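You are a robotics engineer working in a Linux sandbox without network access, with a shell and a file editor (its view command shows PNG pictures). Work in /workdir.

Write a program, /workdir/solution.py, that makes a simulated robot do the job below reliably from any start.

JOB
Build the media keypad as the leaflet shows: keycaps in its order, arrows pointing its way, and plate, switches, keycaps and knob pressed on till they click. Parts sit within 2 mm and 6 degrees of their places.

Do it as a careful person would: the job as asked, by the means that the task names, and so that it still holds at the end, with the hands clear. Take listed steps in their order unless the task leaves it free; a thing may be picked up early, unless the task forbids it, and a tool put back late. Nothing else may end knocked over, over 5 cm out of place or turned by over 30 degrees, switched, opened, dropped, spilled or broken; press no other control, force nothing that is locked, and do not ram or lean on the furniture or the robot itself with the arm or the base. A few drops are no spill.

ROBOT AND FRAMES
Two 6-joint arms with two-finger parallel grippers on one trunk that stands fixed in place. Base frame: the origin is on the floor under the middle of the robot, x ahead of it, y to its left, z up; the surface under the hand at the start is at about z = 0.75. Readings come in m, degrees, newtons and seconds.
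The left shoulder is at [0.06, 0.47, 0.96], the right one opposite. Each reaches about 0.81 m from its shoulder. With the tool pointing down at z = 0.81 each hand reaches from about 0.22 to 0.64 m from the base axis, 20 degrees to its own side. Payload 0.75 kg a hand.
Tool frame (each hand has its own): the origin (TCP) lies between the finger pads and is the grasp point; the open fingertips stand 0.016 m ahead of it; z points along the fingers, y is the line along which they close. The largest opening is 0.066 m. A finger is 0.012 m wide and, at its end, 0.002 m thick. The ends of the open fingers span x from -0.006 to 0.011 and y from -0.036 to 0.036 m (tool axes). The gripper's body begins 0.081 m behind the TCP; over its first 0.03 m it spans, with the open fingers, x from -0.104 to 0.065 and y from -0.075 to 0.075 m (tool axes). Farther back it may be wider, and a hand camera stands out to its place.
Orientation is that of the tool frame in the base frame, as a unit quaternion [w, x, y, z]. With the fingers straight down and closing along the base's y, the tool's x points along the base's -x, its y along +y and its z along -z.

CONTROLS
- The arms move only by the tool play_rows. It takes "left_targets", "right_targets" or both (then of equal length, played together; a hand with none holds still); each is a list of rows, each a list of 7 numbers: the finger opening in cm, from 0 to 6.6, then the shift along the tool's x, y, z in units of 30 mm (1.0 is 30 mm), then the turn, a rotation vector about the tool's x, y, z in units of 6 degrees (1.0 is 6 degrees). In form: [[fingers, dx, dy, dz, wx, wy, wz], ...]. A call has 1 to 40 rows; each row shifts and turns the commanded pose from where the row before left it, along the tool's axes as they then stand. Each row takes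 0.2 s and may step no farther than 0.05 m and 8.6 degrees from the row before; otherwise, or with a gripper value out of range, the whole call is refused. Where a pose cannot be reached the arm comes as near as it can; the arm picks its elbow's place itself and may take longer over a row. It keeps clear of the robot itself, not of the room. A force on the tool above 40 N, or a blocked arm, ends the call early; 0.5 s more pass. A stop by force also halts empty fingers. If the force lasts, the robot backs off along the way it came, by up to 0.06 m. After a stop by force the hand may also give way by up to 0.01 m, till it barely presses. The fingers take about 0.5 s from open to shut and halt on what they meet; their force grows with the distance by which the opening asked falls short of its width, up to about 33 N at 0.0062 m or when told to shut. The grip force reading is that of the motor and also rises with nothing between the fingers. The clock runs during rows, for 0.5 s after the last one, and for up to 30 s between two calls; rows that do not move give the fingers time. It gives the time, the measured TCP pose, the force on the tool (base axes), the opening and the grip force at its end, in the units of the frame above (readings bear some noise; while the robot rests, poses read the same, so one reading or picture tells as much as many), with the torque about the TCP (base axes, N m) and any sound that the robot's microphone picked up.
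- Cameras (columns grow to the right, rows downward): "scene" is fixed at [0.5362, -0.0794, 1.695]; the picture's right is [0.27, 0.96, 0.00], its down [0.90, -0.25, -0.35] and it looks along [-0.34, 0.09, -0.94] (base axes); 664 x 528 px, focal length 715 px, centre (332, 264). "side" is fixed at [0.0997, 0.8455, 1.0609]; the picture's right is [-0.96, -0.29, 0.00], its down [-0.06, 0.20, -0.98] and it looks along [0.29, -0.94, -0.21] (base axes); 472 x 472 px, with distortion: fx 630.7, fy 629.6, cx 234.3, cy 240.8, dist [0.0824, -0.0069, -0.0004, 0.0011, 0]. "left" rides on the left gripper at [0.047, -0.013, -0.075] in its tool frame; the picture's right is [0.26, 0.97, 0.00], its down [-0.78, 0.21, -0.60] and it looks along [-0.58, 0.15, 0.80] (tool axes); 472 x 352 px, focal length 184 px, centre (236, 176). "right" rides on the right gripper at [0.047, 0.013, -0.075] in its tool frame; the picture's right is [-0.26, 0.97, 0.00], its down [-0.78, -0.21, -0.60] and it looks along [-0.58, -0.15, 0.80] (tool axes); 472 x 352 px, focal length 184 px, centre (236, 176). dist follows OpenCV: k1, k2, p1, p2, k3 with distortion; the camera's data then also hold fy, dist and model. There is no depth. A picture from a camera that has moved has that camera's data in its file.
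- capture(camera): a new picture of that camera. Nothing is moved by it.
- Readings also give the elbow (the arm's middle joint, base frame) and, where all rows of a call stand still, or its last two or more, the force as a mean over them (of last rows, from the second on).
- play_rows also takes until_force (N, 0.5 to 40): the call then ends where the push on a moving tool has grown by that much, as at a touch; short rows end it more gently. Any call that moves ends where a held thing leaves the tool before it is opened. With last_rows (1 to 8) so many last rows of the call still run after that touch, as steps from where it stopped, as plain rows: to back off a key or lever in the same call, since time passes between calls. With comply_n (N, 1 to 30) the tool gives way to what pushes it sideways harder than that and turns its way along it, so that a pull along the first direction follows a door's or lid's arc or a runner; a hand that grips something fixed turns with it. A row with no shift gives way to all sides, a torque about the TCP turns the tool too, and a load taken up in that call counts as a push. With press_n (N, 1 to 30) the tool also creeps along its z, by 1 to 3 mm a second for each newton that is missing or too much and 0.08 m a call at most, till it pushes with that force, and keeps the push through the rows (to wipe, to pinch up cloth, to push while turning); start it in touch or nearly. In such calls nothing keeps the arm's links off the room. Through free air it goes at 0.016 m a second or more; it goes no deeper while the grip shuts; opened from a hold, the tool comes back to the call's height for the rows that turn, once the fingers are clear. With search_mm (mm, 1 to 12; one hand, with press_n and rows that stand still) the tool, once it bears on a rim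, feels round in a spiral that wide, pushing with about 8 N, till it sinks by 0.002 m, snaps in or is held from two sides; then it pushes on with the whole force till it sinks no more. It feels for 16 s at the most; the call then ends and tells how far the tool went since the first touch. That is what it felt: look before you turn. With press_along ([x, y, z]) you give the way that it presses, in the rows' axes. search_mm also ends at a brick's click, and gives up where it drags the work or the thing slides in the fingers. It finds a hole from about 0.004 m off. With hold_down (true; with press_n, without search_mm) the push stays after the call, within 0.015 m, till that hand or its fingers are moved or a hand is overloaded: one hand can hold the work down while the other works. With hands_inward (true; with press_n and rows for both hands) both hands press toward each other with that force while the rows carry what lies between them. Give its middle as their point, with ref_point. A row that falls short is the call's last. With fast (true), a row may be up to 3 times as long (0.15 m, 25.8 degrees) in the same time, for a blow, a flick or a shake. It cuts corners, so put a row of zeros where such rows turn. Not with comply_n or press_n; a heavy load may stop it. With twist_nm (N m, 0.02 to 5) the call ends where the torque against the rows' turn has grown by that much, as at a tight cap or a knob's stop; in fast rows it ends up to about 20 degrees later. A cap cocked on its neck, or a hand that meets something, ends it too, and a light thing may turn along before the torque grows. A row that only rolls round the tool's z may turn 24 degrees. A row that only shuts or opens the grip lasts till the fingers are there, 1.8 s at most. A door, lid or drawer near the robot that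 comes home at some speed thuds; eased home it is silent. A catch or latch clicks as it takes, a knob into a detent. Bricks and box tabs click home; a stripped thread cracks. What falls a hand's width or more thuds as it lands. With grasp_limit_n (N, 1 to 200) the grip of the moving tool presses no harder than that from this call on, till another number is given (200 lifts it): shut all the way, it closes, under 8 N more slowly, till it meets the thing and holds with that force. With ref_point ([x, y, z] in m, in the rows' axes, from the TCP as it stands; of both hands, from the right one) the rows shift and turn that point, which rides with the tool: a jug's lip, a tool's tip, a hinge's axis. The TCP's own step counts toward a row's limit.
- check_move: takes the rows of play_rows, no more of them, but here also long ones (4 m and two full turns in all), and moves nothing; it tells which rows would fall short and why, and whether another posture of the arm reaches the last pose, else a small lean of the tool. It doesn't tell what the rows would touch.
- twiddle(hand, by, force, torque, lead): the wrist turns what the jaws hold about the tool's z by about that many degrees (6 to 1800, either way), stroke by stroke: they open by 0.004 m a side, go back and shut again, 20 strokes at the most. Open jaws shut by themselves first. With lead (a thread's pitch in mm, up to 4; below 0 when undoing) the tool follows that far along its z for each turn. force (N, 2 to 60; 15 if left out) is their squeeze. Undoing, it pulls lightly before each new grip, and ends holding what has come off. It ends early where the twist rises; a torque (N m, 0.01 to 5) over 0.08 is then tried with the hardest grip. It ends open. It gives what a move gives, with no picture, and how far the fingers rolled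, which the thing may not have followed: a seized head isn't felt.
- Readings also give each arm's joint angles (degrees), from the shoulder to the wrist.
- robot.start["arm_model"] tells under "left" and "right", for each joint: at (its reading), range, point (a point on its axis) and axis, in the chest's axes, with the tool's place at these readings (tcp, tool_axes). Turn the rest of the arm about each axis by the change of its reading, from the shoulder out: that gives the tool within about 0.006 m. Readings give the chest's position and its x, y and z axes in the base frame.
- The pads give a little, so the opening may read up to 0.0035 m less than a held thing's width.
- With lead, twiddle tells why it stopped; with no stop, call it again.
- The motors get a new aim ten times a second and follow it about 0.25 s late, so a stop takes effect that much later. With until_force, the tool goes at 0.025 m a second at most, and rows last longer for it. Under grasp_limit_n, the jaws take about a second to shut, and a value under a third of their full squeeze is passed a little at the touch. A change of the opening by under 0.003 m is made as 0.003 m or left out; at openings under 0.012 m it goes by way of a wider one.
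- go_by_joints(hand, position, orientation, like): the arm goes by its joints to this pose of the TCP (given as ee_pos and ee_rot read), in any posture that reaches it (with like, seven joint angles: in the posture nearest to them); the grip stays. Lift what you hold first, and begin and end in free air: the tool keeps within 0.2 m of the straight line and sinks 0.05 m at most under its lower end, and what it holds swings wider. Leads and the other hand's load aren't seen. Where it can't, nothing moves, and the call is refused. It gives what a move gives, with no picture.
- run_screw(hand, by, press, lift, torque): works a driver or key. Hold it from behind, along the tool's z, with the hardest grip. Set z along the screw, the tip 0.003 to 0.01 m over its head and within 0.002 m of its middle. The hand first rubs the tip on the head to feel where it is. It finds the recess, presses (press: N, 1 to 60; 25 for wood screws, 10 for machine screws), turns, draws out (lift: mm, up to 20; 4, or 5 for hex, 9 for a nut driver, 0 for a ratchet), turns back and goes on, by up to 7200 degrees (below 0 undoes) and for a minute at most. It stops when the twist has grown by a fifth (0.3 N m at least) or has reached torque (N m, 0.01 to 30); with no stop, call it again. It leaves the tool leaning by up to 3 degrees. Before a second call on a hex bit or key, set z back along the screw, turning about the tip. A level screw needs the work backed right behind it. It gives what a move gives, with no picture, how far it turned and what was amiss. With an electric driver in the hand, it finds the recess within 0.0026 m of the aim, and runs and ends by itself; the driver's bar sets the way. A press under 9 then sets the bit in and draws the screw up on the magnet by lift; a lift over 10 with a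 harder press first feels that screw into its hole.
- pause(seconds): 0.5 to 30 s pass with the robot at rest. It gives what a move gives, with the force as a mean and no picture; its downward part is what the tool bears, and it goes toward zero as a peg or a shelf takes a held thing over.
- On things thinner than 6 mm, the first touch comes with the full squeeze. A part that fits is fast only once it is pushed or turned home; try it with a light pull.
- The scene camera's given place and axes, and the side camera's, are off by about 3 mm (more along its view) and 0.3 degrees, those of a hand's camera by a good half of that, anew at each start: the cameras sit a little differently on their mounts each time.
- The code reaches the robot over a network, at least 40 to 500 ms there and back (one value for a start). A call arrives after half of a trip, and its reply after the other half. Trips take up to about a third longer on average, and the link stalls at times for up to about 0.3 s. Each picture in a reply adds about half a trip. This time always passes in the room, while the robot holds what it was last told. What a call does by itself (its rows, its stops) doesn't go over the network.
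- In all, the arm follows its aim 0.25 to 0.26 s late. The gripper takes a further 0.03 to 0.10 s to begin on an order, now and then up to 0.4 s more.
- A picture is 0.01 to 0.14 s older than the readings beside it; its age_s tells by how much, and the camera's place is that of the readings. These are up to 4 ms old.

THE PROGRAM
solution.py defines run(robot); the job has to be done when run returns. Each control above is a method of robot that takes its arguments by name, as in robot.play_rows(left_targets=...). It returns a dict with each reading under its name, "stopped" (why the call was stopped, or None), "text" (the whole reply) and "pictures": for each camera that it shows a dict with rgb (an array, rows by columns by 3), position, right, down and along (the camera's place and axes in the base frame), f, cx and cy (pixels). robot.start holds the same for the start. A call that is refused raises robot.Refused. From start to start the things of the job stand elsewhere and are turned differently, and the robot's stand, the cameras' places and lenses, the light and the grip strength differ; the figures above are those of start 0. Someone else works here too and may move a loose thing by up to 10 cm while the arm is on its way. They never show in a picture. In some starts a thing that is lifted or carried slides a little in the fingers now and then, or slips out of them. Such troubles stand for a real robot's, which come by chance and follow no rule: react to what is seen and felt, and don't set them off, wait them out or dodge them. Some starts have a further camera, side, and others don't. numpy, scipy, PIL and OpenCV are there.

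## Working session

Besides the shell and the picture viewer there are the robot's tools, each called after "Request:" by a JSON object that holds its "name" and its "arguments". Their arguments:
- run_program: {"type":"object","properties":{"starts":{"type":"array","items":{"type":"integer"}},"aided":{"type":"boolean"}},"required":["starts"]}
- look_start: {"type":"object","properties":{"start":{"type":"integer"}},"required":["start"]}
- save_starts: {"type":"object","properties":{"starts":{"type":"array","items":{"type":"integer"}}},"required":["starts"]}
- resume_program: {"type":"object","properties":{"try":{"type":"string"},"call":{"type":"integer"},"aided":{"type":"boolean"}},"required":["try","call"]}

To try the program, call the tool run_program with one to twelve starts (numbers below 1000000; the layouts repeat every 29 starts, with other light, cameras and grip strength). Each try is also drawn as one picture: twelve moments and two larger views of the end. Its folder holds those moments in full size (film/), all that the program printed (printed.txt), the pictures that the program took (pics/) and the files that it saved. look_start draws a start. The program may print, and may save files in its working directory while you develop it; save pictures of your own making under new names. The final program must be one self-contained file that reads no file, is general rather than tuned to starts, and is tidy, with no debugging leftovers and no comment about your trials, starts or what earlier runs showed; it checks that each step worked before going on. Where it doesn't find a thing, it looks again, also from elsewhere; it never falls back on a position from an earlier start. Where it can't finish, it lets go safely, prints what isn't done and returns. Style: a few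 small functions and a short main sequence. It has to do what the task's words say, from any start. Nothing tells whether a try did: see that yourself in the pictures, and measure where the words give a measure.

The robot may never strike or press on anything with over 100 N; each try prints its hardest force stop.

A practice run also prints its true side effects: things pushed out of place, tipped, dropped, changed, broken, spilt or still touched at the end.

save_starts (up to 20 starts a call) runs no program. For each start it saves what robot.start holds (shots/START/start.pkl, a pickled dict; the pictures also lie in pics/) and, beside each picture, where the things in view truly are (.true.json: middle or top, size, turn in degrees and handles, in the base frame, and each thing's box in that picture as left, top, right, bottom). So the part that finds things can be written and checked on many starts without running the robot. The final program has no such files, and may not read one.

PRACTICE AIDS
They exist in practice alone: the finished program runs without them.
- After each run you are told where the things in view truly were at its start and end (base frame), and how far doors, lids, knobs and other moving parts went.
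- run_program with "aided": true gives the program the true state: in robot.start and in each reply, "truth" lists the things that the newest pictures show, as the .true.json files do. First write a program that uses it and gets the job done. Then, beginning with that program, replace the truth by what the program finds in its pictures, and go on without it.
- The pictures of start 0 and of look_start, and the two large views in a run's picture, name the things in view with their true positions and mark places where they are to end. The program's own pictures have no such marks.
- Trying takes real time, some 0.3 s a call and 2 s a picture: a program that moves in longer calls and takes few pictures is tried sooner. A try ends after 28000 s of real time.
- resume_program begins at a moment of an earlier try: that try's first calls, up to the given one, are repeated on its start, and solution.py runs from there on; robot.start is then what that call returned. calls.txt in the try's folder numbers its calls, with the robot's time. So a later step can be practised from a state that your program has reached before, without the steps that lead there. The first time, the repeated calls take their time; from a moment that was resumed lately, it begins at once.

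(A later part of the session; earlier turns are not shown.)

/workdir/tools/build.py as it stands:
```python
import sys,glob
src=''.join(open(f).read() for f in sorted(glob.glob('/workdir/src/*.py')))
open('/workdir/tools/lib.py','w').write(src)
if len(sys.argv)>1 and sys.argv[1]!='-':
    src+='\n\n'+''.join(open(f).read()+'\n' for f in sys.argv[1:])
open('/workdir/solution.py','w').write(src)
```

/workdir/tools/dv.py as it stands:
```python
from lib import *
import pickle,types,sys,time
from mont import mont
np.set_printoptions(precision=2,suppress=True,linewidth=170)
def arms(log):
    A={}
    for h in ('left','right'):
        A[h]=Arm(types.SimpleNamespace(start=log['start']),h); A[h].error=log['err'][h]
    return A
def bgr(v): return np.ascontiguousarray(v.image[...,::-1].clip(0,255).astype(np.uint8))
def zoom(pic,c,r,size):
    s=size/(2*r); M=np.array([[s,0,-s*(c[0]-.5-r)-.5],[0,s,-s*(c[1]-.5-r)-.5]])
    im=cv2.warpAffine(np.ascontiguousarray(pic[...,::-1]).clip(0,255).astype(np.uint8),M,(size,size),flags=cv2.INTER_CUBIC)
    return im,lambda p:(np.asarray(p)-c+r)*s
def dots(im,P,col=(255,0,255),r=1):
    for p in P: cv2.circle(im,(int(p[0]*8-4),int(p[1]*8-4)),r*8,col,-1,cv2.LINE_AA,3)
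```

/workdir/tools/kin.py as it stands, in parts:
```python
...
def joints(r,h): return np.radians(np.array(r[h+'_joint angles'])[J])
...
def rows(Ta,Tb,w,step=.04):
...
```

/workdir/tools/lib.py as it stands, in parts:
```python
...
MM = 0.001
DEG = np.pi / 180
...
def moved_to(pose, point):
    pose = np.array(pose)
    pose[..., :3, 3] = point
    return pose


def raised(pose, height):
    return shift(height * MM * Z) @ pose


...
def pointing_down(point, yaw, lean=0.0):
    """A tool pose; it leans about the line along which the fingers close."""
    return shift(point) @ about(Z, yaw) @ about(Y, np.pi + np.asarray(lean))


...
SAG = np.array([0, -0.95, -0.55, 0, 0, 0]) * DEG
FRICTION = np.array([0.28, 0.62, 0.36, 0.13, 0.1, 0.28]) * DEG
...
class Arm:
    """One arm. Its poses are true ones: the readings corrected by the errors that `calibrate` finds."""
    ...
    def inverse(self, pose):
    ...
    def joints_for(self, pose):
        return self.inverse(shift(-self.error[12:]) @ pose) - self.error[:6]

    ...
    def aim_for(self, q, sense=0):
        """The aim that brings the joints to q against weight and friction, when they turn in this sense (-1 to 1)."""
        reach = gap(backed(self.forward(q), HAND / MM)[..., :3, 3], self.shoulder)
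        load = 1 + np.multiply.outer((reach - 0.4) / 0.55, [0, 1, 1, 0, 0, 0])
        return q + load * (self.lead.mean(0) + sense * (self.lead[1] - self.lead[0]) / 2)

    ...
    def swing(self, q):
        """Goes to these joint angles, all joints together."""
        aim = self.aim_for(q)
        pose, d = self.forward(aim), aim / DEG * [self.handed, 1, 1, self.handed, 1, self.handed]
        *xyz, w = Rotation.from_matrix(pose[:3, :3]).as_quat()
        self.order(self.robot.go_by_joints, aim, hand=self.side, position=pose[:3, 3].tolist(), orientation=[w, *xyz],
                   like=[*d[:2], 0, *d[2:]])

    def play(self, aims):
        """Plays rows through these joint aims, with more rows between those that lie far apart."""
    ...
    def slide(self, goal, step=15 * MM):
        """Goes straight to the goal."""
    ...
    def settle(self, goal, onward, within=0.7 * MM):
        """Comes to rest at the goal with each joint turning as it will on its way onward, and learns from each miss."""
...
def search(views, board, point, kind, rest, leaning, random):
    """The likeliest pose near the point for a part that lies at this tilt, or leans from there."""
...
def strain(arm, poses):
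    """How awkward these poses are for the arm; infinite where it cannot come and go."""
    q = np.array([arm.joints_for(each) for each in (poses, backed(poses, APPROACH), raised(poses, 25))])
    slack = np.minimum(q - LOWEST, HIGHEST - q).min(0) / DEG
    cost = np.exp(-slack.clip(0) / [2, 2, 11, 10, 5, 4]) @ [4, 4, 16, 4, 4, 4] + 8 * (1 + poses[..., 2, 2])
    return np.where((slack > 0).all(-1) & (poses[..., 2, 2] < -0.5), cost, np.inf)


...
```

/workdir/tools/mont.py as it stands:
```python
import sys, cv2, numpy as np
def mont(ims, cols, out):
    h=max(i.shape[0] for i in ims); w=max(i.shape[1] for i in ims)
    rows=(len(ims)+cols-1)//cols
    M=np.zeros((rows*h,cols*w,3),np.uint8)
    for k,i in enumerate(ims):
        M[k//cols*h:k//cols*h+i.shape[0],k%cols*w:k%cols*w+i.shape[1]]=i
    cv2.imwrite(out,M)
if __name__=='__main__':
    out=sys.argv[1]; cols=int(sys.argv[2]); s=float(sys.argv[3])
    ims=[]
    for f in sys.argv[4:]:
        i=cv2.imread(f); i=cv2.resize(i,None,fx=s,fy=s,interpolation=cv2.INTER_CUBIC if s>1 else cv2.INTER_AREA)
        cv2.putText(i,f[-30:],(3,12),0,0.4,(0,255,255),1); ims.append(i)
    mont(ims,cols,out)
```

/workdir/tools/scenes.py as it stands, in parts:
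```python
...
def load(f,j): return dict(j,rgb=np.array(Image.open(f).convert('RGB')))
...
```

```bash
cd /workdir && awk '/> insert #135/,/SNAP|snap/' runs/041_start19/out.txt | cut -c1-150; grep -B8 "> insert #135" runs/041_start19/out.txt | cut -c1-150
```

```text
  > insert #135 t216 
   measure_held pic15 q0.67 [-0.3 -0.0 -0.3 0.2 0.4 0.4]
   line_up pic15 q0.82 [-0.6 0.0 -0.3 0.3 0.3 -0.2]
   > lower #139 t220 left 5
    settle 5 [2.2 1.2 0.2 -0.0 0.1 -0.0]
    slide [0.3 1.5 -1.9 -0.1 -0.0 -0.0] F [-7.4  8.5  3.6]
    slide [0.1 1.6 -5.8 -0.2 -0.1 -0.0] F [ 0.   2.4 10.5]
   < lower 4.834
   measure_held pic16 q0.68 [-0.1 0.0 -0.2 0.1 0.0 -0.1]
   line_up pic16 q0.80 [0.3 0.6 -1.1 0.2 0.1 0.0]
   > lower #148 t234 left 5
    settle 1 [0.2 -0.5 0.4 0.2 0.2 0.1]
    slide [0.3 -0.2 -0.7 -0.1 -0.1 -0.1] F [ 2.1 -1.8  4. ]
    slide [0.2 0.3 -4.4 -0.1 -0.2 -0.1] F [-8.6  9.   6.6]
   < lower 3.403
   measure_held pic17 q0.66 [-0.0 -0.0 -0.1 0.0 0.1 0.3]
   line_up pic17 q0.79 [0.3 0.3 -0.5 0.2 0.0 -0.0]
   > lower #153 t240 left 5
    settle 5 [-1.9 2.1 -3.0 -0.5 -0.3 -0.1]
    slide [-1.2 1.8 -3.2 -0.4 -0.4 0.1] F [ 4.6 -4.6  7.9]
    slide [-1.6 1.7 -7.2 -0.6 -0.4 0.1] F [-2.2  2.3 13.5]
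   < lower 6.285
   measure_held pic18 q0.66 [1.2 0.0 -0.3 -0.8 -1.2 -1.0]
   line_up pic18 q0.82 [-0.6 -0.6 0.1 0.2 0.1 -0.1]
   > lower #162 t255 left 5
    settle 5 [-1.4 1.3 -1.5 -0.2 -0.3 -0.2]
    slide [-0.6 0.8 -3.1 -0.1 -0.2 -0.0] F [-3.5  2.7  9. ]
    slide [-1.0 0.8 -7.1 -0.2 -0.2 -0.0] F [ 3.2 -1.9 13.8]
   < lower 6.076
   measure_held pic19 q0.67 [-0.1 -0.1 -0.1 -0.3 0.0 0.1]
   line_up pic19 q0.77 [1.5 0.9 -0.8 0.2 -0.1 0.1]
   > lower #171 t269 left 5
    settle 5 [-0.6 1.0 0.7 -0.0 0.1 0.1]
    slide [0.2 0.3 -0.6 -0.1 -0.0 0.1] F [ 5.3 -3.3  4.1]
    slide [-0.0 0.3 -4.4 -0.3 -0.2 0.1] F [-3.2  2.7  8.5]
   < lower 3.429
   measure_held pic20 q0.64 [0.1 -0.1 -0.1 -0.4 -0.4 0.2]
   line_up pic20 q0.78 [-0.0 0.7 -0.3 0.1 -0.1 0.0]
   > lower #180 t283 left 5
    settle 1 [-0.6 0.1 -0.2 -0.2 -0.4 -0.1]
    slide [-1.3 0.3 -4.6 -0.4 -0.2 0.2] F [-9.7 11.3  7.1]
    slide [-1.6 0.3 -8.4 -0.2 -0.3 0.1] F [ 0.  -1.  12.8]
   < lower 7.493
   measure_held pic21 q0.68 [0.0 -0.1 -0.2 -0.0 -0.6 0.2]
   line_up pic21 q0.76 [-1.3 -1.6 1.7 0.0 -0.2 -0.0]
   > lower #185 t290 left 5
    settle 1 [0.1 0.5 0.8 0.3 0.2 -0.3]
    slide [-0.1 0.7 -2.9 0.0 0.1 -0.0] F [ 9.4 -8.2  3.8]
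    slide [-0.3 0.5 -6.9 -0.5 -0.3 0.2] F [ 4.8 -3.1 10.8]
   < lower 5.900
   measure_held pic22 q0.66 [0.1 -0.0 0.1 -0.2 0.0 0.2]
   line_up pic22 q0.79 [0.3 0.0 -0.1 0.2 0.1 0.0]
   > lower #190 t296 left 5
    settle 5 [-0.4 -0.2 1.2 -0.1 -0.2 -0.1]
    slide [-1.1 0.2 -0.9 -0.1 -0.1 0.0] F [-9.3  7.4  2.1]
    slide [-1.0 0.4 -3.4 -0.0 -0.3 0.0] F [-5.6  3.5  6.3]
   < lower 2.389
   !! 198 ['heard: snap'] None [4.0, -3.9, 12.1]
  > choose_grasp #126 t201  Thing(switch [441.  47. 768.] T0) 0
  < choose_grasp left [-3.5 0.0 23.8 -180.0 0.0 0.0] 2.890
  > pick_up #126 t201  left Thing(switch [441.  47. 768.] T0)
   reach_for pic13 q0.54 [-0.3 -0.6 -0.0 0.1 -0.2 -0.1]
   settle 1 [-0.1 -0.7 0.3 -0.3 0.1 -0.2]
   slide [0.9 0.3 -0.4 0.2 0.0 0.4] F [ 1.5 -0.8  3.7]
   width 0.0131
   measure_held pic14 q0.69 [0.6 0.1 -0.5 0.0 -2.3 -0.3]
  > insert #135 t216 
```

```bash
cd /workdir && awk '/> insert #1005/,/> insert #1125/' runs/041_start4/out.txt | cut -c1-170 | head -75;  grep -B12 "> insert #1005" runs/041_start4/out.txt | cut -c1-150
```

```text
  > insert #1005 t1494 
   measure_held pic142 q0.61 [-0.0 -0.1 -0.2 -0.2 -0.3 -0.2]
   line_up pic142 q0.65 [0.1 -1.0 0.1 0.1 0.1 -0.4]
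   > lower #1009 t1497 left 4.500
    settle 1 [0.1 0.2 -0.9 -0.0 -0.1 -0.1]
    slide [2.1 2.2 1.2 -0.7 0.4 -0.2] F [-7.3  7.8  3.9]
    slide [1.6 1.7 -2.0 -0.5 0.2 -0.1] F [-3.1  3.   8.1]
   < lower 0.928
   push 14 [-0.2 0.1 0.0 -0.0 0.4 -0.4] F [ 1.   1.4 12.8]
   push 20 [-0.2 0.1 0.1 -0.0 0.7 -0.8] F [ 6.9 -5.6 18.1]
   push 26 [-0.3 0.2 0.5 0.1 1.0 -1.0] F [ 6.1 -4.7 24.2]
   push 32 [-0.4 0.3 1.8 0.2 1.3 -1.1] F [ 3.5 -1.1 25. ]
   push 0 [0.4 0.9 1.5 0.1 0.4 -0.4] F [ 4.2 -3.4 -1.6]
   > press_on #1019 t1510 left 8
    settle 5 [0.3 0.1 0.9 -0.1 -0.1 0.0]
    slide [1.7 -0.5 -2.0 -0.2 0.1 -0.1] F [ 1.1 -2.2  3.3]
    push 14 [0.2 3.7 6.6 -0.9 0.2 0.0] F [-0.1 -0.6  4.3]
    push 20 [0.2 3.5 7.0 -0.9 -0.2 0.2] F [ 5.4 -5.1 12.3]
    push 26 [-0.0 3.8 7.0 -0.9 -0.2 0.2] F [-1.2  0.  15.1]
    push 32 [-0.1 3.8 7.0 -0.7 -0.3 0.2] F [ 4.7 -5.9 22.9]
    push 38 [-0.1 3.7 7.2 -0.7 -0.3 0.2] F [ 2.8 -4.6 28.3]
    push 44 [-0.2 3.7 7.3 -0.8 -0.5 0.3] F [ 6.  -7.9 33.2]
    !! 1034 [] stopped in row 3 (left hand): the force on the tool passed its limit at 42 N (the readings are from after the stop); the commanded pose is now the measured
    push 0 [1.1 -0.2 -0.6 -0.1 -0.1 0.2] F [-0.1 -1.5 -5.2]
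   < press_on False
   TROUBLE the red keycap did not click
 > recover #1036 t1532 
  > free_hands #1036 t1532 
  > survey #1038 t1534 
  < [354.  87.]red [ 365. -243.]yel
 > fit_small #1041 t1539  red keycap 22.100
  > inspect #1041 t1539  Thing(None [354.  87. 767.])
   pic145 red ke 1.29 T0 | red ke 1.29 T0 | red ke 1.11 T0 | red ke 1.11 T0 | red ke 1.10 T0
  < Thing(red keycap [354.  91. 766.] T0) True
  > choose_grasp #1047 t1548  Thing(red keycap [354.  91. 766.] T0) 0
  < choose_grasp left [3.5 0.0 18.0 0.0 180.0 0.0] 3.681
  > pick_up #1047 t1548  left Thing(red keycap [354.  91. 766.] T0)
   reach_for pic146 q0.69 [0.3 -0.0 -0.0 -0.1 0.0 -0.3]
   settle 3 [0.3 0.9 0.6 0.2 0.3 0.1]
   slide [0.9 1.5 -0.5 -0.1 -0.0 -0.4] F [ 2.4 -1.9  3.2]
   width 0.0169
   measure_held pic147 q0.67 [0.2 0.1 0.1 -0.6 0.7 0.2]
  > insert #1059 t1563 
   measure_held pic148 q0.61 [-0.0 0.1 -0.8 0.0 3.2 -0.1]
   line_up pic148 q0.75 [-0.1 -0.6 -0.0 -0.4 0.0 -0.1]
   > lower #1063 t1568 left 4.500
    settle 5 [0.1 1.1 -2.2 -0.4 -0.0 0.2]
    slide [-1.2 -0.3 1.1 0.2 -0.2 -0.1] F [-5.5  6.3  2.6]
    slide [-0.8 0.6 -0.9 -0.0 -0.0 -0.1] F [-6.7  5.   5. ]
   < lower -0.069
   push 14 [0.2 -0.1 1.0 0.2 0.2 0.2] F [-2.8  0.8 11.7]
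   !! 1072 ['heard: snap'] None [2.7, -4.4, 16.6]
   push 20 [0.3 -0.1 1.6 0.1 0.5 0.4] F [ 2.7 -4.4 16.6]
   push 0 [0.2 -0.2 1.4 0.3 -0.0 0.1] F [-4.   4.9 -2.3]
 > fit_small #1075 t1584  knob 52
  > inspect #1075 t1584  Thing(None [ 365. -243.  756.])
   pic150 knob 1.13 T88 | knob 1.13 T88 | knob 0.97 T91 | knob 0.84 T0 | knob 0.82 T0
  < Thing(knob [ 364. -243.  761.] T88) True
  > choose_grasp #1083 t1597  Thing(knob [ 364. -243.  761.] T88) 0
  < choose_grasp right [-11.4 3.1 13.4 156.3 -20.6 72.9] 2.133
  > pick_up #1083 t1597  right Thing(knob [ 364. -243.  761.] T88)
   reach_for pic151 q0.51 [0.0 -0.1 1.0 0.4 0.1 0.0]
   settle 2 [-0.0 0.5 -0.7 0.1 0.2 -0.1]
   slide [0.6 1.4 -0.0 -0.2 0.3 0.1] F [-5.3 -2.3  4.7]
   width 0.0209
   measure_held pic152 q0.62 [0.6 0.1 -0.7 0.0 -0.2 0.1]
  > set_down #1094 t1614  right
   settle 3 [-0.3 0.5 0.0 0.1 0.3 0.1]
   slide [1.7 1.8 -0.1 0.3 -0.1 -0.2] F [ -6.5 -13.3   4.2]
  < set_down Thing(knob [300. 129. 771.])
  > inspect #1103 t1630  Thing(knob [300. 129. 771.])
   pic154 knob 1.06 T1 | knob 1.06 T1 | knob 1.05 T1 | knob 1.04 T0 | knob 0.92 T2
  < Thing(knob [302. 130. 769.] T1) True
  > choose_grasp #1111 t1643  Thing(knob [302. 130. 769.] T1) 3
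  < choose_grasp left [0.9 3.4 20.0 -109.6 142.8 0.0] 0.081
  < set_down Thing(red keycap [308. 100. 767.])
  > inspect #987 t1468  Thing(red keycap [308. 100. 767.])
   pic139 red ke 1.33 T0 | red ke 1.33 T0 | red ke 1.11 T0 | red ke 1.09 T0 | red ke 1.09 T0
  < Thing(red keycap [305.  99. 766.] T0) True
  > choose_grasp #995 t1482  Thing(red keycap [305.  99. 766.] T0) 3
  < choose_grasp left [-3.5 0.0 18.0 -180.0 0.0 0.0] 0.078
  > pick_up #995 t1482  left Thing(red keycap [305.  99. 766.] T0)
   reach_for pic140 q0.70 [-0.6 -0.4 0.0 0.0 0.1 0.2]
   settle 2 [0.2 0.1 0.3 -0.1 0.1 0.3]
   slide [-0.7 -0.1 0.7 -0.1 -0.3 -0.1] F [-1.   2.4  3.1]
   width 0.0169
   measure_held pic141 q0.66 [-0.2 -0.3 -0.4 0.1 -4.0 0.3]
  > insert #1005 t1494 
```

```bash
cd /workdir && cat > tools/t_acc.py <<'EOF'
import sys,glob,re,numpy as np
np.set_printoptions(precision=2,suppress=True,linewidth=200)
A={}
for d in sorted(sum([glob.glob(f'/workdir/runs/{a}*') for a in sys.argv[1:]],[])):
    L=[l.strip() for l in open(d+'/out.txt')]; ctx=''; rows={}
    vec=lambda l:np.array(re.search(r'\[(.*?)\]',l)[1].split(),float)
    for i,l in enumerate(L[:-1]):
        if l.startswith('> '): ctx=l.split()[1]
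        if l.startswith('settle') and L[i+1].startswith('slide'):
            r=np.r_[int(l.split()[1]),vec(l)[:3],vec(L[i+1])[:3]]; rows.setdefault(ctx,[]).append(r); A.setdefault(ctx,[]).append(r)
    r=np.vstack([v for k,v in rows.items() if k in('lower','pick_up','press_on')])
    h=lambda a:np.hypot(a[:,0],a[:,1])
    print(d[14:],len(r),'iters %.1f'%r[:,0].mean(),'settle',np.percentile(h(r[:,1:]),[50,90]),'slide',np.percentile(h(r[:,4:]),[50,90]))
for k,r in A.items():
    r=np.array(r); ok=r[:,0]<5
    print(k,len(r),'iters',np.bincount(r[:,0].astype(int)),'settle',np.percentile(h(r[:,1:]),[50,90,99]),'slide',np.percentile(h(r[:,4:]),[50,90,99]),'rms',np.sqrt((r[:,1:]**2).mean(0)),'change',np.percentile(h(r[:,4:]-r[:,1:4]),[50,90,99]))
EOF
python3 tools/t_acc.py 040 041; echo; python3 tools/t_acc.py 031; diff <(sed -n '/def slide/,/def push/p' bak/src_0930/d_arm.py) /dev/null | cut -c3-
```

```text
040_start7 43 iters 2.8 settle [0.57 0.9 ] slide [0.82 1.48]
041_start0 37 iters 2.0 settle [0.45 0.9 ] slide [0.58 1.29]
041_start1 47 iters 3.3 settle [0.54 1.17] slide [1.08 2.48]
041_start10 39 iters 3.5 settle [0.67 1.65] slide [0.82 1.9 ]
041_start14 37 iters 3.3 settle [0.6  1.37] slide [0.72 1.67]
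041_start17 39 iters 2.4 settle [0.51 0.78] slide [0.71 1.49]
041_start19 20 iters 3.5 settle [0.71 2.53] slide [0.64 1.35]
041_start26 38 iters 2.9 settle [0.5  1.15] slide [1.09 1.98]
041_start4 52 iters 3.6 settle [0.74 1.83] slide [1.07 2.57]
measure_big 20 iters [0 5 7 4 0 4] settle [0.58 1.17 2.92] slide [1.14 1.79 2.36] rms [0.81 0.62 0.76 0.71 1.03 0.76] change [1.31 1.88 2.81]
lower 138 iters [ 0 17 25 19 15 62] settle [0.54 1.8  2.79] slide [0.71 1.64 2.77] rms [0.66 0.73 0.86 0.74 0.74 1.29] change [0.85 1.98 2.88]
press_on 18 iters [0 4 3 4 1 6] settle [0.47 0.83 1.4 ] slide [0.78 2.09 3.92] rms [0.34 0.51 0.59 0.93 1.17 1.67] change [0.73 1.91 4.88]
pick_up 196 iters [ 0 51 59 33 15 38] settle [0.64 1.18 2.4 ] slide [0.95 1.99 3.06] rms [0.61 0.57 0.85 0.91 0.86 0.92] change [1.18 2.29 3.44]
set_down 104 iters [ 0 21 41 17 10 15] settle [0.63 1.02 3.3 ] slide [0.92 1.66 3.69] rms [0.65 0.58 0.55 0.89 0.9  1.36] change [0.99 2.04 3.22]
move_into_the_open 4 iters [0 1 1 1 0 1] settle [0.88 1.53 1.78] slide [0.79 0.92 0.95] rms [0.61 0.95 0.7  0.53 0.58 1.01] change [1.27 1.77 1.79]

031_start1 94 iters 3.3 settle [0.63 1.55] slide [1.02 3.6 ]
031_start16 42 iters 2.6 settle [0.5  0.86] slide [0.82 2.23]
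031_start19 42 iters 3.3 settle [0.52 1.75] slide [1.01 2.33]
031_start21 46 iters 2.7 settle [0.62 1.12] slide [1.19 2.42]
031_start4 1 iters 5.0 settle [0.57 0.57] slide [0.45 0.45]
031_start7 139 iters 3.0 settle [0.6  1.44] slide [0.81 1.89]
lower 225 iters [  0  23  27  27  31 117] settle [0.54 1.58 3.04] slide [0.89 2.3  4.72] rms [0.59 0.94 1.3  0.81 1.23 1.9 ] change [0.95 2.73 6.15]
press_on 5 iters [0 2 2 0 0 1] settle [0.4  0.56 0.6 ] slide [0.78 1.8  2.15] rms [0.36 0.21 0.65 0.81 0.85 1.23] change [0.86 1.94 2.52]
pick_up 134 iters [21 61 22 13  7 10] settle [0.64 1.12 2.92] slide [1.09 2.64 4.3 ] rms [2.11 0.85 2.1  2.48 1.21 2.46] change [1.3  2.76 4.89]
set_down 79 iters [ 1 19 14 25  7 13] settle [0.61 1.   3.79] slide [0.89 2.52 5.44] rms [0.9  0.54 0.63 1.4  0.98 0.99] change [0.92 2.8  4.76]
23d0
    def slide(self, goal, step=15 * MM, touching=False):
        """Goes straight to the goal; in free air it learns from the miss how far each joint trails its aim."""
        start, before = self.pose, self.joints
        swivel, way = rotation_vector(goal @ inv(start)), goal[:3, 3] - start[:3, 3]
        count = int(np.clip(np.ceil(max(np.linalg.norm(way) / step, np.linalg.norm(swivel) / (6 * DEG))), 1, 39))
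        share = np.linspace(0, 1, count + 1)[:, None]
        path = self.joints_for(moved_to(turn(share * swivel) @ start, start[:3, 3] + share * way))
        sense = np.clip(np.diff(path, axis=0) * count / (0.1 * DEG), -1, 1)
        self.play(self.aim_for(path[1:], sense))
        if not (touching or self.reply["stopped"]):
            miss = np.clip(path[-1] - self.joints, -0.4 * DEG, 0.4 * DEG)
            for row, sign in enumerate((-1, 1)):
                moved = sign * (self.joints - before) > 0.05 * DEG
                self.lead[row] += (sign * sense[-1] > 0.99) * np.where(moved, 0.3, 0.5) * miss

    def settle(self, goal, within=0.7 * MM, tries=5):
        for _ in range(tries):
            miss = goal[:3, 3] - self.pose[:3, 3]
            if np.linalg.norm(miss * [1, 1, 0.6]) < within and np.linalg.norm(rotation_vector(goal @ inv(self.pose))) < DEG:
                break
            self.slide(goal)

    def push(self, rest, force, rows=4):
```

```bash
cd /workdir && ls -t exp | head -8; grep -l "variant\|dither\|shake" exp/*; cat exp/e15.py | head -60; cat tools/t_set.py | head -30
```

```text
trace.py
e18.py
e17.py
e16.py
e15.py
e14.py
e13.py
e12.py
import pickle
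SAG = np.array([0, -0.95, -0.55, 0, 0, 0]) * DEG
FRICTION = np.array([0.28, 0.62, 0.36, 0.13, 0.1, 0.28]) * DEG
class Arm2(Arm):
    offset = np.zeros(6)
    def aim_for(self, q, sense=0):
        reach = gap(backed(self.forward(q), HAND / MM)[..., :3, 3], self.shoulder)
        load = 1 + np.multiply.outer((reach - 0.4) / 0.55, [0, 1, 1, 0, 0, 0])
        return q + self.offset + load * (SAG + sense * FRICTION)
    def slide(self, goal, step=15 * MM, touching=False):
        Arm.slide(self, goal, step, True)
    def settle(self, goal, onward, within=0.7 * MM, tries=5, rows=3):
        q = self.joints_for(goal); way = self.joints_for(onward) - q; sense = np.sign(way); errs = []
        back = q - 0.7 * way - sense * 0.25 * DEG
        for _ in range(tries):
            self.play([self.aim_for(back, -1.3 * sense)] * 2 + list(self.aim_for(np.linspace(back, q, rows + 1)[1:], sense)))
            miss = q - self.joints; e = goal[:3, 3] - self.pose[:3, 3]; errs.append(np.r_[e / MM, miss / DEG])
            self.offset = self.offset + (0.8 if _ == 0 else 0.6) * miss.clip(-DEG, DEG)
            if np.linalg.norm(e * [1, 1, 0.6]) < within: break
        return errs
def run(robot):
    np.set_printoptions(precision=1, suppress=True, linewidth=200); log = []
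    class C:
        n = 0; start = robot.start
        def __getattr__(s, k): C.n += 1; return getattr(robot, k)
    for mode, cls in (('old', Arm), ('new', Arm2), ('new+sync', Arm2)):
        arm = cls(C(), 'left'); rng = np.random.default_rng(1); arm.swing(arm.inverse(pointing_down([0.38, 0.15, 0.95], 0)))
        for i in range(24):
            while True:
                r, a = rng.uniform(.33, .575), rng.uniform(-1.0, -.3)
                G = pointing_down([arm.shoulder[0] + r * np.cos(a), arm.shoulder[1] + r * np.sin(a), .86], a + rng.uniform(-2.5, 2.5), (i % 4 == 3) * rng.uniform(-.7, .7))
                if strain(arm, G) < 20 and G[0, 3] > .3: break
            arm.play(arm.aim_for(arm.joints_for(np.array([raised(arm.pose, 30), raised(G, 40), raised(G, 25)]))))
            if 'sync' in mode: arm.swing(arm.joints_for(raised(G, 25)))
            arm.slide(raised(G, 8), touching=True); e0 = (G[:3, 3] - arm.pose[:3, 3]) / MM + [0, 0, 8]; n = C.n
            errs = arm.settle(raised(G, 4.5)) if cls is Arm else arm.settle(raised(G, 4.5), G)
            e1 = (G[:3, 3] - arm.pose[:3, 3]) / MM + [0, 0, 4.5]; n = C.n - n
            arm.slide(G, 1.5 * MM, touching=True); e2 = (G[:3, 3] - arm.pose[:3, 3]) / MM
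            log.append((mode, arm.joints / DEG, n, e0, e1, e2, errs))
    pickle.dump(log, open('log.pkl', 'wb'))
from dv import *
import glob
for d in sorted(glob.glob(f'/workdir/runs/{sys.argv[1]}*')):
    L=pickle.load(open(d+'/log.pkl','rb')); print(d)
    for mode in dict.fromkeys(l[0] for l in L):
        R=[l for l in L if l[0]==mode]; s='%-10s calls %.1f'%(mode,np.mean([l[2] for l in R]))
        for k in (3,4,5):
            E=np.array([l[k] for l in R]); xy=np.linalg.norm(E[:,:2],axis=1); s+=' | xy med %.2f rms %.2f max %.1f z %.1f sd %.2f'%(np.median(xy),np.sqrt((xy**2).mean()),xy.max(),E[:,2].mean(),E[:,2].std())
        print(s)
        if len(sys.argv)>2 and mode==sys.argv[2]:
            for l in R: print('  el %3d'%l[1][2],' '.join('%.1f'%np.linalg.norm(e[:3]) for e in l[6]).ljust(20),'first miss',l[6][0][3:],'end',l[5].round(1))
```

```bash
cd /workdir && cat > exp/e19.py <<'EOF'
import pickle
def senses(arm, goal, onward):
    q = arm.joints_for(goal); way = arm.joints_for(moved_to(goal, goal[:3, 3] + 4.5 * MM * onward)) - q
    return np.sign(way + np.array([1, 0, 0, 1, 0, 1]) * 0.1 * DEG)
def rel(arm, start, goal, n):
    q0, q1 = arm.joints_for(start), arm.joints_for(goal)
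    arm.play(arm.aim + np.linspace(0 * q0, q1 - q0, n + 1)[1:])
def dither(arm, goal, within=0.7 * MM):
    q = arm.joints_for(goal)
    for gain in (0.9, 0.7, 0.7, 0.7, 0.7):
        amps = [2.0, -1.8, 1.6, -1.4, 1.25, -1.1, 0.95, -0.8, 0.65, -0.5, 0]
        arm.play([arm.aim_for(q) + a * FRICTION for a in amps for _ in range(2)])
        arm.lead += gain * np.clip(q - arm.joints, -DEG, DEG)
        if np.linalg.norm((goal - arm.pose)[:3, 3] * [1, 1, 0.6]) < within: break
def run(robot):
    log = []; calls = []
    class C:
        start = robot.start; Refused = robot.Refused
        def __getattr__(s, k): return getattr(robot, k)
    order_ = Arm.order
    def order(a, *x, **k): order_(a, *x, **k); calls.append((a.aim.copy(), a.joints.copy()))
    Arm.order = order
    arm = Arm(C(), 'left'); arm.swing(arm.inverse(pointing_down([0.38, 0.15, 0.95], 0)))
    for mode in 'ABCD':
        rng = np.random.default_rng(1); arm.lead = np.array([SAG - FRICTION, SAG + FRICTION])
        for i in range(16):
            while True:
                r, a = rng.uniform(.33, .56), rng.uniform(-1.0, -.3)
                G = pointing_down([arm.shoulder[0] + r * np.cos(a), arm.shoulder[1] + r * np.sin(a), .86], a + rng.uniform(-2.5, 2.5), 0)
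                if strain(arm, G) < 20 and G[0, 3] > .3: break
            arm.swing(arm.joints_for(raised(G, 25)))
            arm.slide(raised(G, 11)); n = len(calls); E = []
            err = lambda h: E.append(np.r_[(arm.pose - raised(G, h))[:3, 3] / MM, (arm.joints - arm.joints_for(raised(G, h))) / DEG])
            if mode == 'C': dither(arm, raised(G, 7))
            else: arm.settle(raised(G, 7), -Z)
            err(7); k = len(calls) - n
            if mode == 'A': arm.slide(raised(G, 2.5), 1.5 * MM); err(2.5); arm.slide(raised(G, -1), 1.5 * MM); err(-1)
            if mode == 'B': rel(arm, raised(G, 7), raised(G, 2.5), 3); err(2.5); rel(arm, raised(G, 2.5), raised(G, -1), 3); err(-1)
            if mode == 'D': rel(arm, raised(G, 7), raised(G, 2.5), 1); err(2.5); rel(arm, raised(G, 2.5), raised(G, -1), 1); err(-1)
            if mode == 'C':
                for h0, h in ((7, 2.5), (2.5, -1)):
                    q0, q1 = arm.joints_for(raised(G, h0)), arm.joints_for(raised(G, h))
                    amps = np.array([1.5, -1.4, 1.25, -1.1, 0.95, -0.8, 0.65, -0.5, 0]).repeat(2)
                    arm.play([arm.aim_for(q0 + (q1 - q0) * min(1, j / 4)) + a * FRICTION for j, a in enumerate(amps)]); err(h)
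            log.append((mode, k, np.array(E), calls[n - 1:], arm.joints_for(raised(G, 7))))
    pickle.dump(log, open('log.pkl', 'wb'))
EOF
cat > tools/t_set2.py <<'EOF'
from dv import *
import glob
ALL={}
def line(mode,R):
    s='%-4s calls %.1f'%(mode,np.mean([l[1] for l in R]))
    for k in range(len(R[0][2])):
        E=np.array([l[2][k] for l in R]); xy=np.linalg.norm(E[:,:2],axis=1); s+=' | xy med %.2f rms %.2f max %.1f z %.1f sd %.2f'%(np.median(xy),np.sqrt((xy**2).mean()),xy.max(),E[:,2].mean(),E[:,2].std())
    return s
for d in sorted(glob.glob(f'/workdir/runs/{sys.argv[1]}*')):
    L=pickle.load(open(d+'/log.pkl','rb')); print(d)
    for mode in dict.fromkeys(l[0] for l in L):
        R=[l for l in L if l[0]==mode]; print(line(mode,R)); ALL.setdefault(mode,[]).extend(R)
for mode,R in ALL.items():
    print(line(mode,R)); E=np.array([l[2] for l in R])[:,:,3:]; print('   mean',E.mean(0).round(2).tolist(),'\n   sd',E.std(0).round(2).tolist())
EOF
python3 tools/build.py exp/e19.py
```

```text
(no output)
```

Request:
{"name": "run_program", "arguments": {"starts": [4,1,19,26,0,10], "aided": true}}

```text
start 4: the program ran to its end; ended at 1112 s after 523 calls; force stops 0; side effects: none; picture: runs/042_start4/film.png
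truly, at the start (base frame, m): keypad case middle [0.408, 0.062, 0.774], turned 32.0 degrees; keypad circuit board middle [0.425, 0.269, 0.779], turned -88.0 degrees; switch plate middle [0.335, 0.265, 0.771], turned -88.0 degrees; key switch middle [0.289, -0.067, 0.768], turned 174.0 degrees; key switch middle [0.312, -0.191, 0.768], turned 168.0 degrees; key switch middle [0.481, -0.1, 0.768], turned 12.0 degrees; key switch middle [0.49, -0.211, 0.768], turned -9.0 degrees; key switch middle [0.498, -0.144, 0.768], turned -90.0 degrees; keycap middle [0.435, -0.038, 0.765], turned 72.0 degrees; keycap middle [0.376, -0.053, 0.765], turned -61.0 degrees; keycap middle [0.417, -0.102, 0.765], turned 46.0 degrees; keycap middle [0.443, -0.247, 0.754], turned 8.0 degrees; keycap middle [0.492, -0.061, 0.765], turned 30.0 degrees; knurled knob middle [0.37, -0.243, 0.76], turned 1.0 degrees; project board middle [0.387, 0.072, 0.759], turned -88.0 degrees; leaflet middle [0.618, 0.06, 0.883], turned -90.0 degrees
truly, at the end (base frame, m): keypad case middle [0.408, 0.062, 0.774], turned 32.0 degrees; keypad circuit board middle [0.425, 0.269, 0.779], turned -88.0 degrees; switch plate middle [0.335, 0.265, 0.771], turned -88.0 degrees; key switch middle [0.289, -0.067, 0.768], turned 174.0 degrees; key switch middle [0.312, -0.191, 0.768], turned 168.0 degrees; key switch middle [0.481, -0.1, 0.768], turned 12.0 degrees; key switch middle [0.49, -0.211, 0.768], turned -9.0 degrees; key switch middle [0.498, -0.144, 0.768], turned -90.0 degrees; keycap middle [0.435, -0.038, 0.765], turned 72.0 degrees; keycap middle [0.376, -0.053, 0.765], turned -61.0 degrees; keycap middle [0.417, -0.102, 0.765], turned 46.0 degrees; keycap middle [0.443, -0.247, 0.754],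 turned 8.0 degrees; keycap middle [0.492, -0.061, 0.765], turned 30.0 degrees; knurled knob middle [0.37, -0.243, 0.76], turned 1.0 degrees; project board middle [0.387, 0.072, 0.759], turned -88.0 degrees; leaflet middle [0.619, 0.06, 0.883], turned -90.0 degrees

start 1: the program ran to its end; ended at 1043 s after 503 calls; force stops 0; side effects: none; picture: runs/042_start1/film.png
truly, at the start (base frame, m): keypad case middle [0.3, 0.072, 0.774], turned -148.0 degrees; keypad circuit board middle [0.386, 0.24, 0.779], turned -89.0 degrees; switch plate middle [0.296, 0.238, 0.771], turned -89.0 degrees; key switch middle [0.407, 0.004, 0.768], turned 7.0 degrees; key switch middle [0.221, -0.102, 0.757], turned -63.0 degrees; key switch middle [0.213, -0.15, 0.757], turned 74.0 degrees; key switch middle [0.338, -0.176, 0.768], turned -44.0 degrees; key switch middle [0.219, -0.195, 0.757], turned 7.0 degrees; keycap middle [0.372, -0.232, 0.765], turned -52.0 degrees; keycap middle [0.28, -0.238, 0.765], turned 123.0 degrees; keycap middle [0.363, -0.08, 0.765], turned 19.0 degrees; keycap middle [0.386, -0.176, 0.765], turned 87.0 degrees; keycap middle [0.43, -0.065, 0.765], turned -160.0 degrees; knurled knob middle [0.36, -0.023, 0.769], turned 42.0 degrees; project board middle [0.345, 0.044, 0.759], turned -89.0 degrees; leaflet middle [0.568, 0.06, 0.883], turned -90.0 degrees
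truly, at the end (base frame, m): keypad case middle [0.3, 0.072, 0.774], turned -148.0 degrees; keypad circuit board middle [0.386, 0.24, 0.779], turned -89.0 degrees; switch plate middle [0.296, 0.238, 0.771], turned -89.0 degrees; key switch middle [0.407, 0.004, 0.768], turned 7.0 degrees; key switch middle [0.221, -0.102, 0.757], turned -63.0 degrees; key switch middle [0.213, -0.15, 0.757], turned 74.0 degrees; key switch middle [0.338, -0.176, 0.768], turned -44.0 degrees; key switch middle [0.219, -0.195, 0.757], turned 7.0 degrees; keycap middle [0.372, -0.232, 0.765], turned -52.0 degrees; keycap middle [0.28, -0.238, 0.765], turned 123.0 degrees; keycap middle [0.363, -0.08, 0.765], turned 19.0 degrees; keycap middle [0.386, -0.176, 0.765], turned 87.0 degrees; keycap middle [0.43, -0.065, 0.765], turned -160.0 degrees; knurled knob middle [0.36, -0.023, 0.769], turned 42.0 degrees; project board middle [0.345, 0.044, 0.759], turned -89.0 degrees; leaflet middle [0.607, 0.056, 0.883], turned -100.0 degrees

start 19: the program ran to its end; ended at 1187 s after 512 calls; force stops 0; side effects: none; picture: runs/042_start19/film.png
truly, at the start (base frame, m): keypad case middle [0.444, 0.155, 0.774], turned -90.0 degrees; keypad circuit board middle [0.435, 0.35, 0.779], turned -90.0 degrees; switch plate middle [0.345, 0.351, 0.771], turned -90.0 degrees; key switch middle [0.441, 0.046, 0.768], turned -146.0 degrees; key switch middle [0.458, -0.102, 0.768], turned -37.0 degrees; key switch middle [0.341, -0.191, 0.757], turned -1.0 degrees; key switch middle [0.302, 0.024, 0.768], turned 73.0 degrees; key switch middle [0.332, -0.081, 0.77], turned -90.0 degrees; keycap middle [0.396, 0.043, 0.765], turned 129.0 degrees; keycap middle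 [0.404, -0.033, 0.765], turned 132.0 degrees; keycap middle [0.396, 0.086, 0.765], turned 37.0 degrees; keycap middle [0.355, 0.126, 0.765], turned -95.0 degrees; keycap middle [0.297, -0.09, 0.765], turned -30.0 degrees; knurled knob middle [0.385, -0.131, 0.769], turned 67.0 degrees; project board middle [0.389, 0.155, 0.759], turned -90.0 degrees; leaflet middle [0.618, 0.16, 0.883], turned -90.0 degrees
truly, at the end (base frame, m): keypad case middle [0.444, 0.155, 0.774], turned -90.0 degrees; keypad circuit board middle [0.435, 0.35, 0.779], turned -90.0 degrees; switch plate middle [0.345, 0.351, 0.771], turned -90.0 degrees; key switch middle [0.441, 0.046, 0.768], turned -146.0 degrees; key switch middle [0.458, -0.102, 0.768], turned -37.0 degrees; key switch middle [0.341, -0.191, 0.757], turned -1.0 degrees; key switch middle [0.302, 0.024, 0.768], turned 73.0 degrees; key switch middle [0.332, -0.081, 0.77], turned -90.0 degrees; keycap middle [0.396, 0.043, 0.765], turned 129.0 degrees; keycap middle [0.404, -0.033, 0.765], turned 132.0 degrees; keycap middle [0.396, 0.086, 0.765], turned 37.0 degrees; keycap middle [0.355, 0.126, 0.765], turned -95.0 degrees; keycap middle [0.297, -0.09, 0.765], turned -30.0 degrees; knurled knob middle [0.385, -0.131, 0.769], turned 67.0 degrees; project board middle [0.389, 0.155, 0.759], turned -90.0 degrees; leaflet middle [0.631, 0.161, 0.883], turned -91.0 degrees

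start 26: the program ran to its end; ended at 1024 s after 487 calls; force stops 0; side effects: none; picture: runs/042_start26/film.png
truly, at the start (base frame, m): keypad case middle [0.477, 0.254, 0.774], turned 175.0 degrees; keypad circuit board middle [0.535, 0.405, 0.779], turned -90.0 degrees; switch plate middle [0.445, 0.405, 0.771], turned -90.0 degrees; key switch middle [0.531, -0.047, 0.768], turned 80.0 degrees; key switch middle [0.542, 0.084, 0.768], turned 123.0 degrees; key switch middle [0.523, -0.114, 0.757], turned 145.0 degrees; key switch middle [0.503, 0.114, 0.768], turned -52.0 degrees; key switch middle [0.483, 0.154, 0.768], turned -178.0 degrees; keycap middle [0.399, 0.004, 0.765], turned -127.0 degrees; keycap middle [0.521, 0.041, 0.765], turned 29.0 degrees; keycap middle [0.422, 0.167, 0.765], turned 74.0 degrees; keycap middle [0.623, -0.032, 0.754], turned 95.0 degrees; keycap middle [0.59, 0.092, 0.765], turned 25.0 degrees; knurled knob middle [0.465, -0.044, 0.769], turned 178.0 degrees; project board middle [0.49, 0.21, 0.759], turned -90.0 degrees; precision screwdriver middle [0.723, -0.072, 0.756], turned -6.0 degrees
truly, at the end (base frame, m): keypad case middle [0.477, 0.254, 0.774], turned 175.0 degrees; keypad circuit board middle [0.535, 0.405, 0.779], turned -90.0 degrees; switch plate middle [0.445, 0.405, 0.771], turned -90.0 degrees; key switch middle [0.531, -0.047, 0.768], turned 80.0 degrees; key switch middle [0.542, 0.084, 0.768], turned 123.0 degrees; key switch middle [0.523, -0.114, 0.757], turned 145.0 degrees; key switch middle [0.503, 0.114, 0.768], turned -52.0 degrees; key switch middle [0.483, 0.154, 0.768], turned -178.0 degrees; keycap middle [0.399, 0.004, 0.765], turned -127.0 degrees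; keycap middle [0.521, 0.041, 0.765], turned 29.0 degrees; keycap middle [0.422, 0.167, 0.765], turned 74.0 degrees; keycap middle [0.623, -0.032, 0.754], turned 95.0 degrees; keycap middle [0.59, 0.092, 0.765], turned 25.0 degrees; knurled knob middle [0.465, -0.044, 0.769], turned 178.0 degrees; project board middle [0.49, 0.21, 0.759], turned -90.0 degrees; leaflet middle [0.718, 0.21, 0.883], turned -90.0 degrees

start 0: the program ran to its end; ended at 824 s after 405 calls; force stops 0; side effects: none; picture: runs/042_start0/film.png
truly, at the start (base frame, m): keypad case middle [0.351, 0.094, 0.774], turned 3.0 degrees; keypad circuit board middle [0.385, 0.255, 0.779], turned -90.0 degrees; switch plate middle [0.295, 0.255, 0.771], turned -90.0 degrees; key switch middle [0.256, -0.157, 0.768], turned -98.0 degrees; key switch middle [0.247, 0.016, 0.768], turned 154.0 degrees; key switch middle [0.226, 0.127, 0.757], turned 175.0 degrees; key switch middle [0.223, -0.247, 0.757], turned 48.0 degrees; key switch middle [0.462, -0.039, 0.757], turned 90.0 degrees; keycap middle [0.415, -0.104, 0.765], turned 30.0 degrees; keycap middle [0.416, -0.053, 0.765], turned -170.0 degrees; keycap middle [0.349, -0.014, 0.765], turned 167.0 degrees; keycap middle [0.436, 0.017, 0.765], turned 20.0 degrees; keycap middle [0.229, -0.044, 0.762], turned -109.0 degrees; knurled knob middle [0.309, -0.234, 0.769], turned -143.0 degrees; project board middle [0.34, 0.06, 0.759], turned -90.0 degrees; leaflet middle [0.568, 0.06, 0.883], turned -90.0 degrees
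truly, at the end (base frame, m): keypad case middle [0.351, 0.094, 0.774], turned 3.0 degrees; keypad circuit board middle [0.385, 0.255, 0.779], turned -90.0 degrees; switch plate middle [0.295, 0.255, 0.771], turned -90.0 degrees; key switch middle [0.256, -0.157, 0.768], turned -98.0 degrees; key switch middle [0.247, 0.016, 0.768], turned 154.0 degrees; key switch middle [0.226, 0.127, 0.757], turned 175.0 degrees; key switch middle [0.223, -0.247, 0.757], turned 48.0 degrees; key switch middle [0.462, -0.039, 0.757], turned 90.0 degrees; keycap middle [0.415, -0.104, 0.765], turned 30.0 degrees; keycap middle [0.416, -0.053, 0.765], turned -170.0 degrees; keycap middle [0.349, -0.014, 0.765], turned 167.0 degrees; keycap middle [0.436, 0.017, 0.765], turned 20.0 degrees; keycap middle [0.229, -0.044, 0.762], turned -109.0 degrees; knurled knob middle [0.309, -0.234, 0.769], turned -143.0 degrees; project board middle [0.34, 0.06, 0.759], turned -90.0 degrees; leaflet middle [0.607, 0.058, 0.883], turned -100.0 degrees

start 10: the program ran to its end; ended at 1100 s after 530 calls; force stops 0; side effects: none; picture: runs/042_start10/film.png
truly, at the start (base frame, m): keypad case middle [0.32, 0.224, 0.774], turned -5.0 degrees; keypad circuit board middle [0.385, 0.405, 0.779], turned -90.0 degrees; switch plate middle [0.295, 0.405, 0.771], turned -90.0 degrees; key switch middle [0.205, 0.303, 0.757], turned 154.0 degrees; key switch middle [0.42, 0.113, 0.768], turned 42.0 degrees; key switch middle [0.371, -0.063, 0.768], turned -171.0 degrees; key switch middle [0.32, 0.022, 0.768], turned 154.0 degrees; key switch middle [0.412, 0.012, 0.768], turned 44.0 degrees; keycap middle [0.344, 0.107, 0.765], turned -144.0 degrees; keycap middle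 [0.299, 0.168, 0.765], turned 63.0 degrees; keycap middle [0.336, -0.065, 0.765], turned 21.0 degrees; keycap middle [0.209, -0.053, 0.754], turned 170.0 degrees; keycap middle [0.432, 0.075, 0.765], turned 110.0 degrees; knurled knob middle [0.353, 0.152, 0.769], turned -95.0 degrees; project board middle [0.34, 0.21, 0.759], turned -90.0 degrees; steel parts dish middle [0.38, 0.61, 0.771], turned 0.0 degrees
truly, at the end (base frame, m): keypad case middle [0.32, 0.224, 0.774], turned -5.0 degrees; keypad circuit board middle [0.385, 0.405, 0.779], turned -90.0 degrees; switch plate middle [0.295, 0.405, 0.771], turned -90.0 degrees; key switch middle [0.205, 0.303, 0.757], turned 154.0 degrees; key switch middle [0.42, 0.113, 0.768], turned 42.0 degrees; key switch middle [0.371, -0.063, 0.768], turned -171.0 degrees; key switch middle [0.32, 0.022, 0.768], turned 154.0 degrees; key switch middle [0.412, 0.012, 0.768], turned 44.0 degrees; keycap middle [0.344, 0.107, 0.765], turned -144.0 degrees; keycap middle [0.299, 0.168, 0.765], turned 63.0 degrees; keycap middle [0.336, -0.065, 0.765], turned 21.0 degrees; keycap middle [0.209, -0.053, 0.754], turned 170.0 degrees; keycap middle [0.432, 0.075, 0.765], turned 110.0 degrees; knurled knob middle [0.353, 0.152, 0.769], turned -95.0 degrees; project board middle [0.34, 0.21, 0.759], turned -90.0 degrees; leaflet middle [0.612, 0.211, 0.883], turned -95.0 degrees
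```

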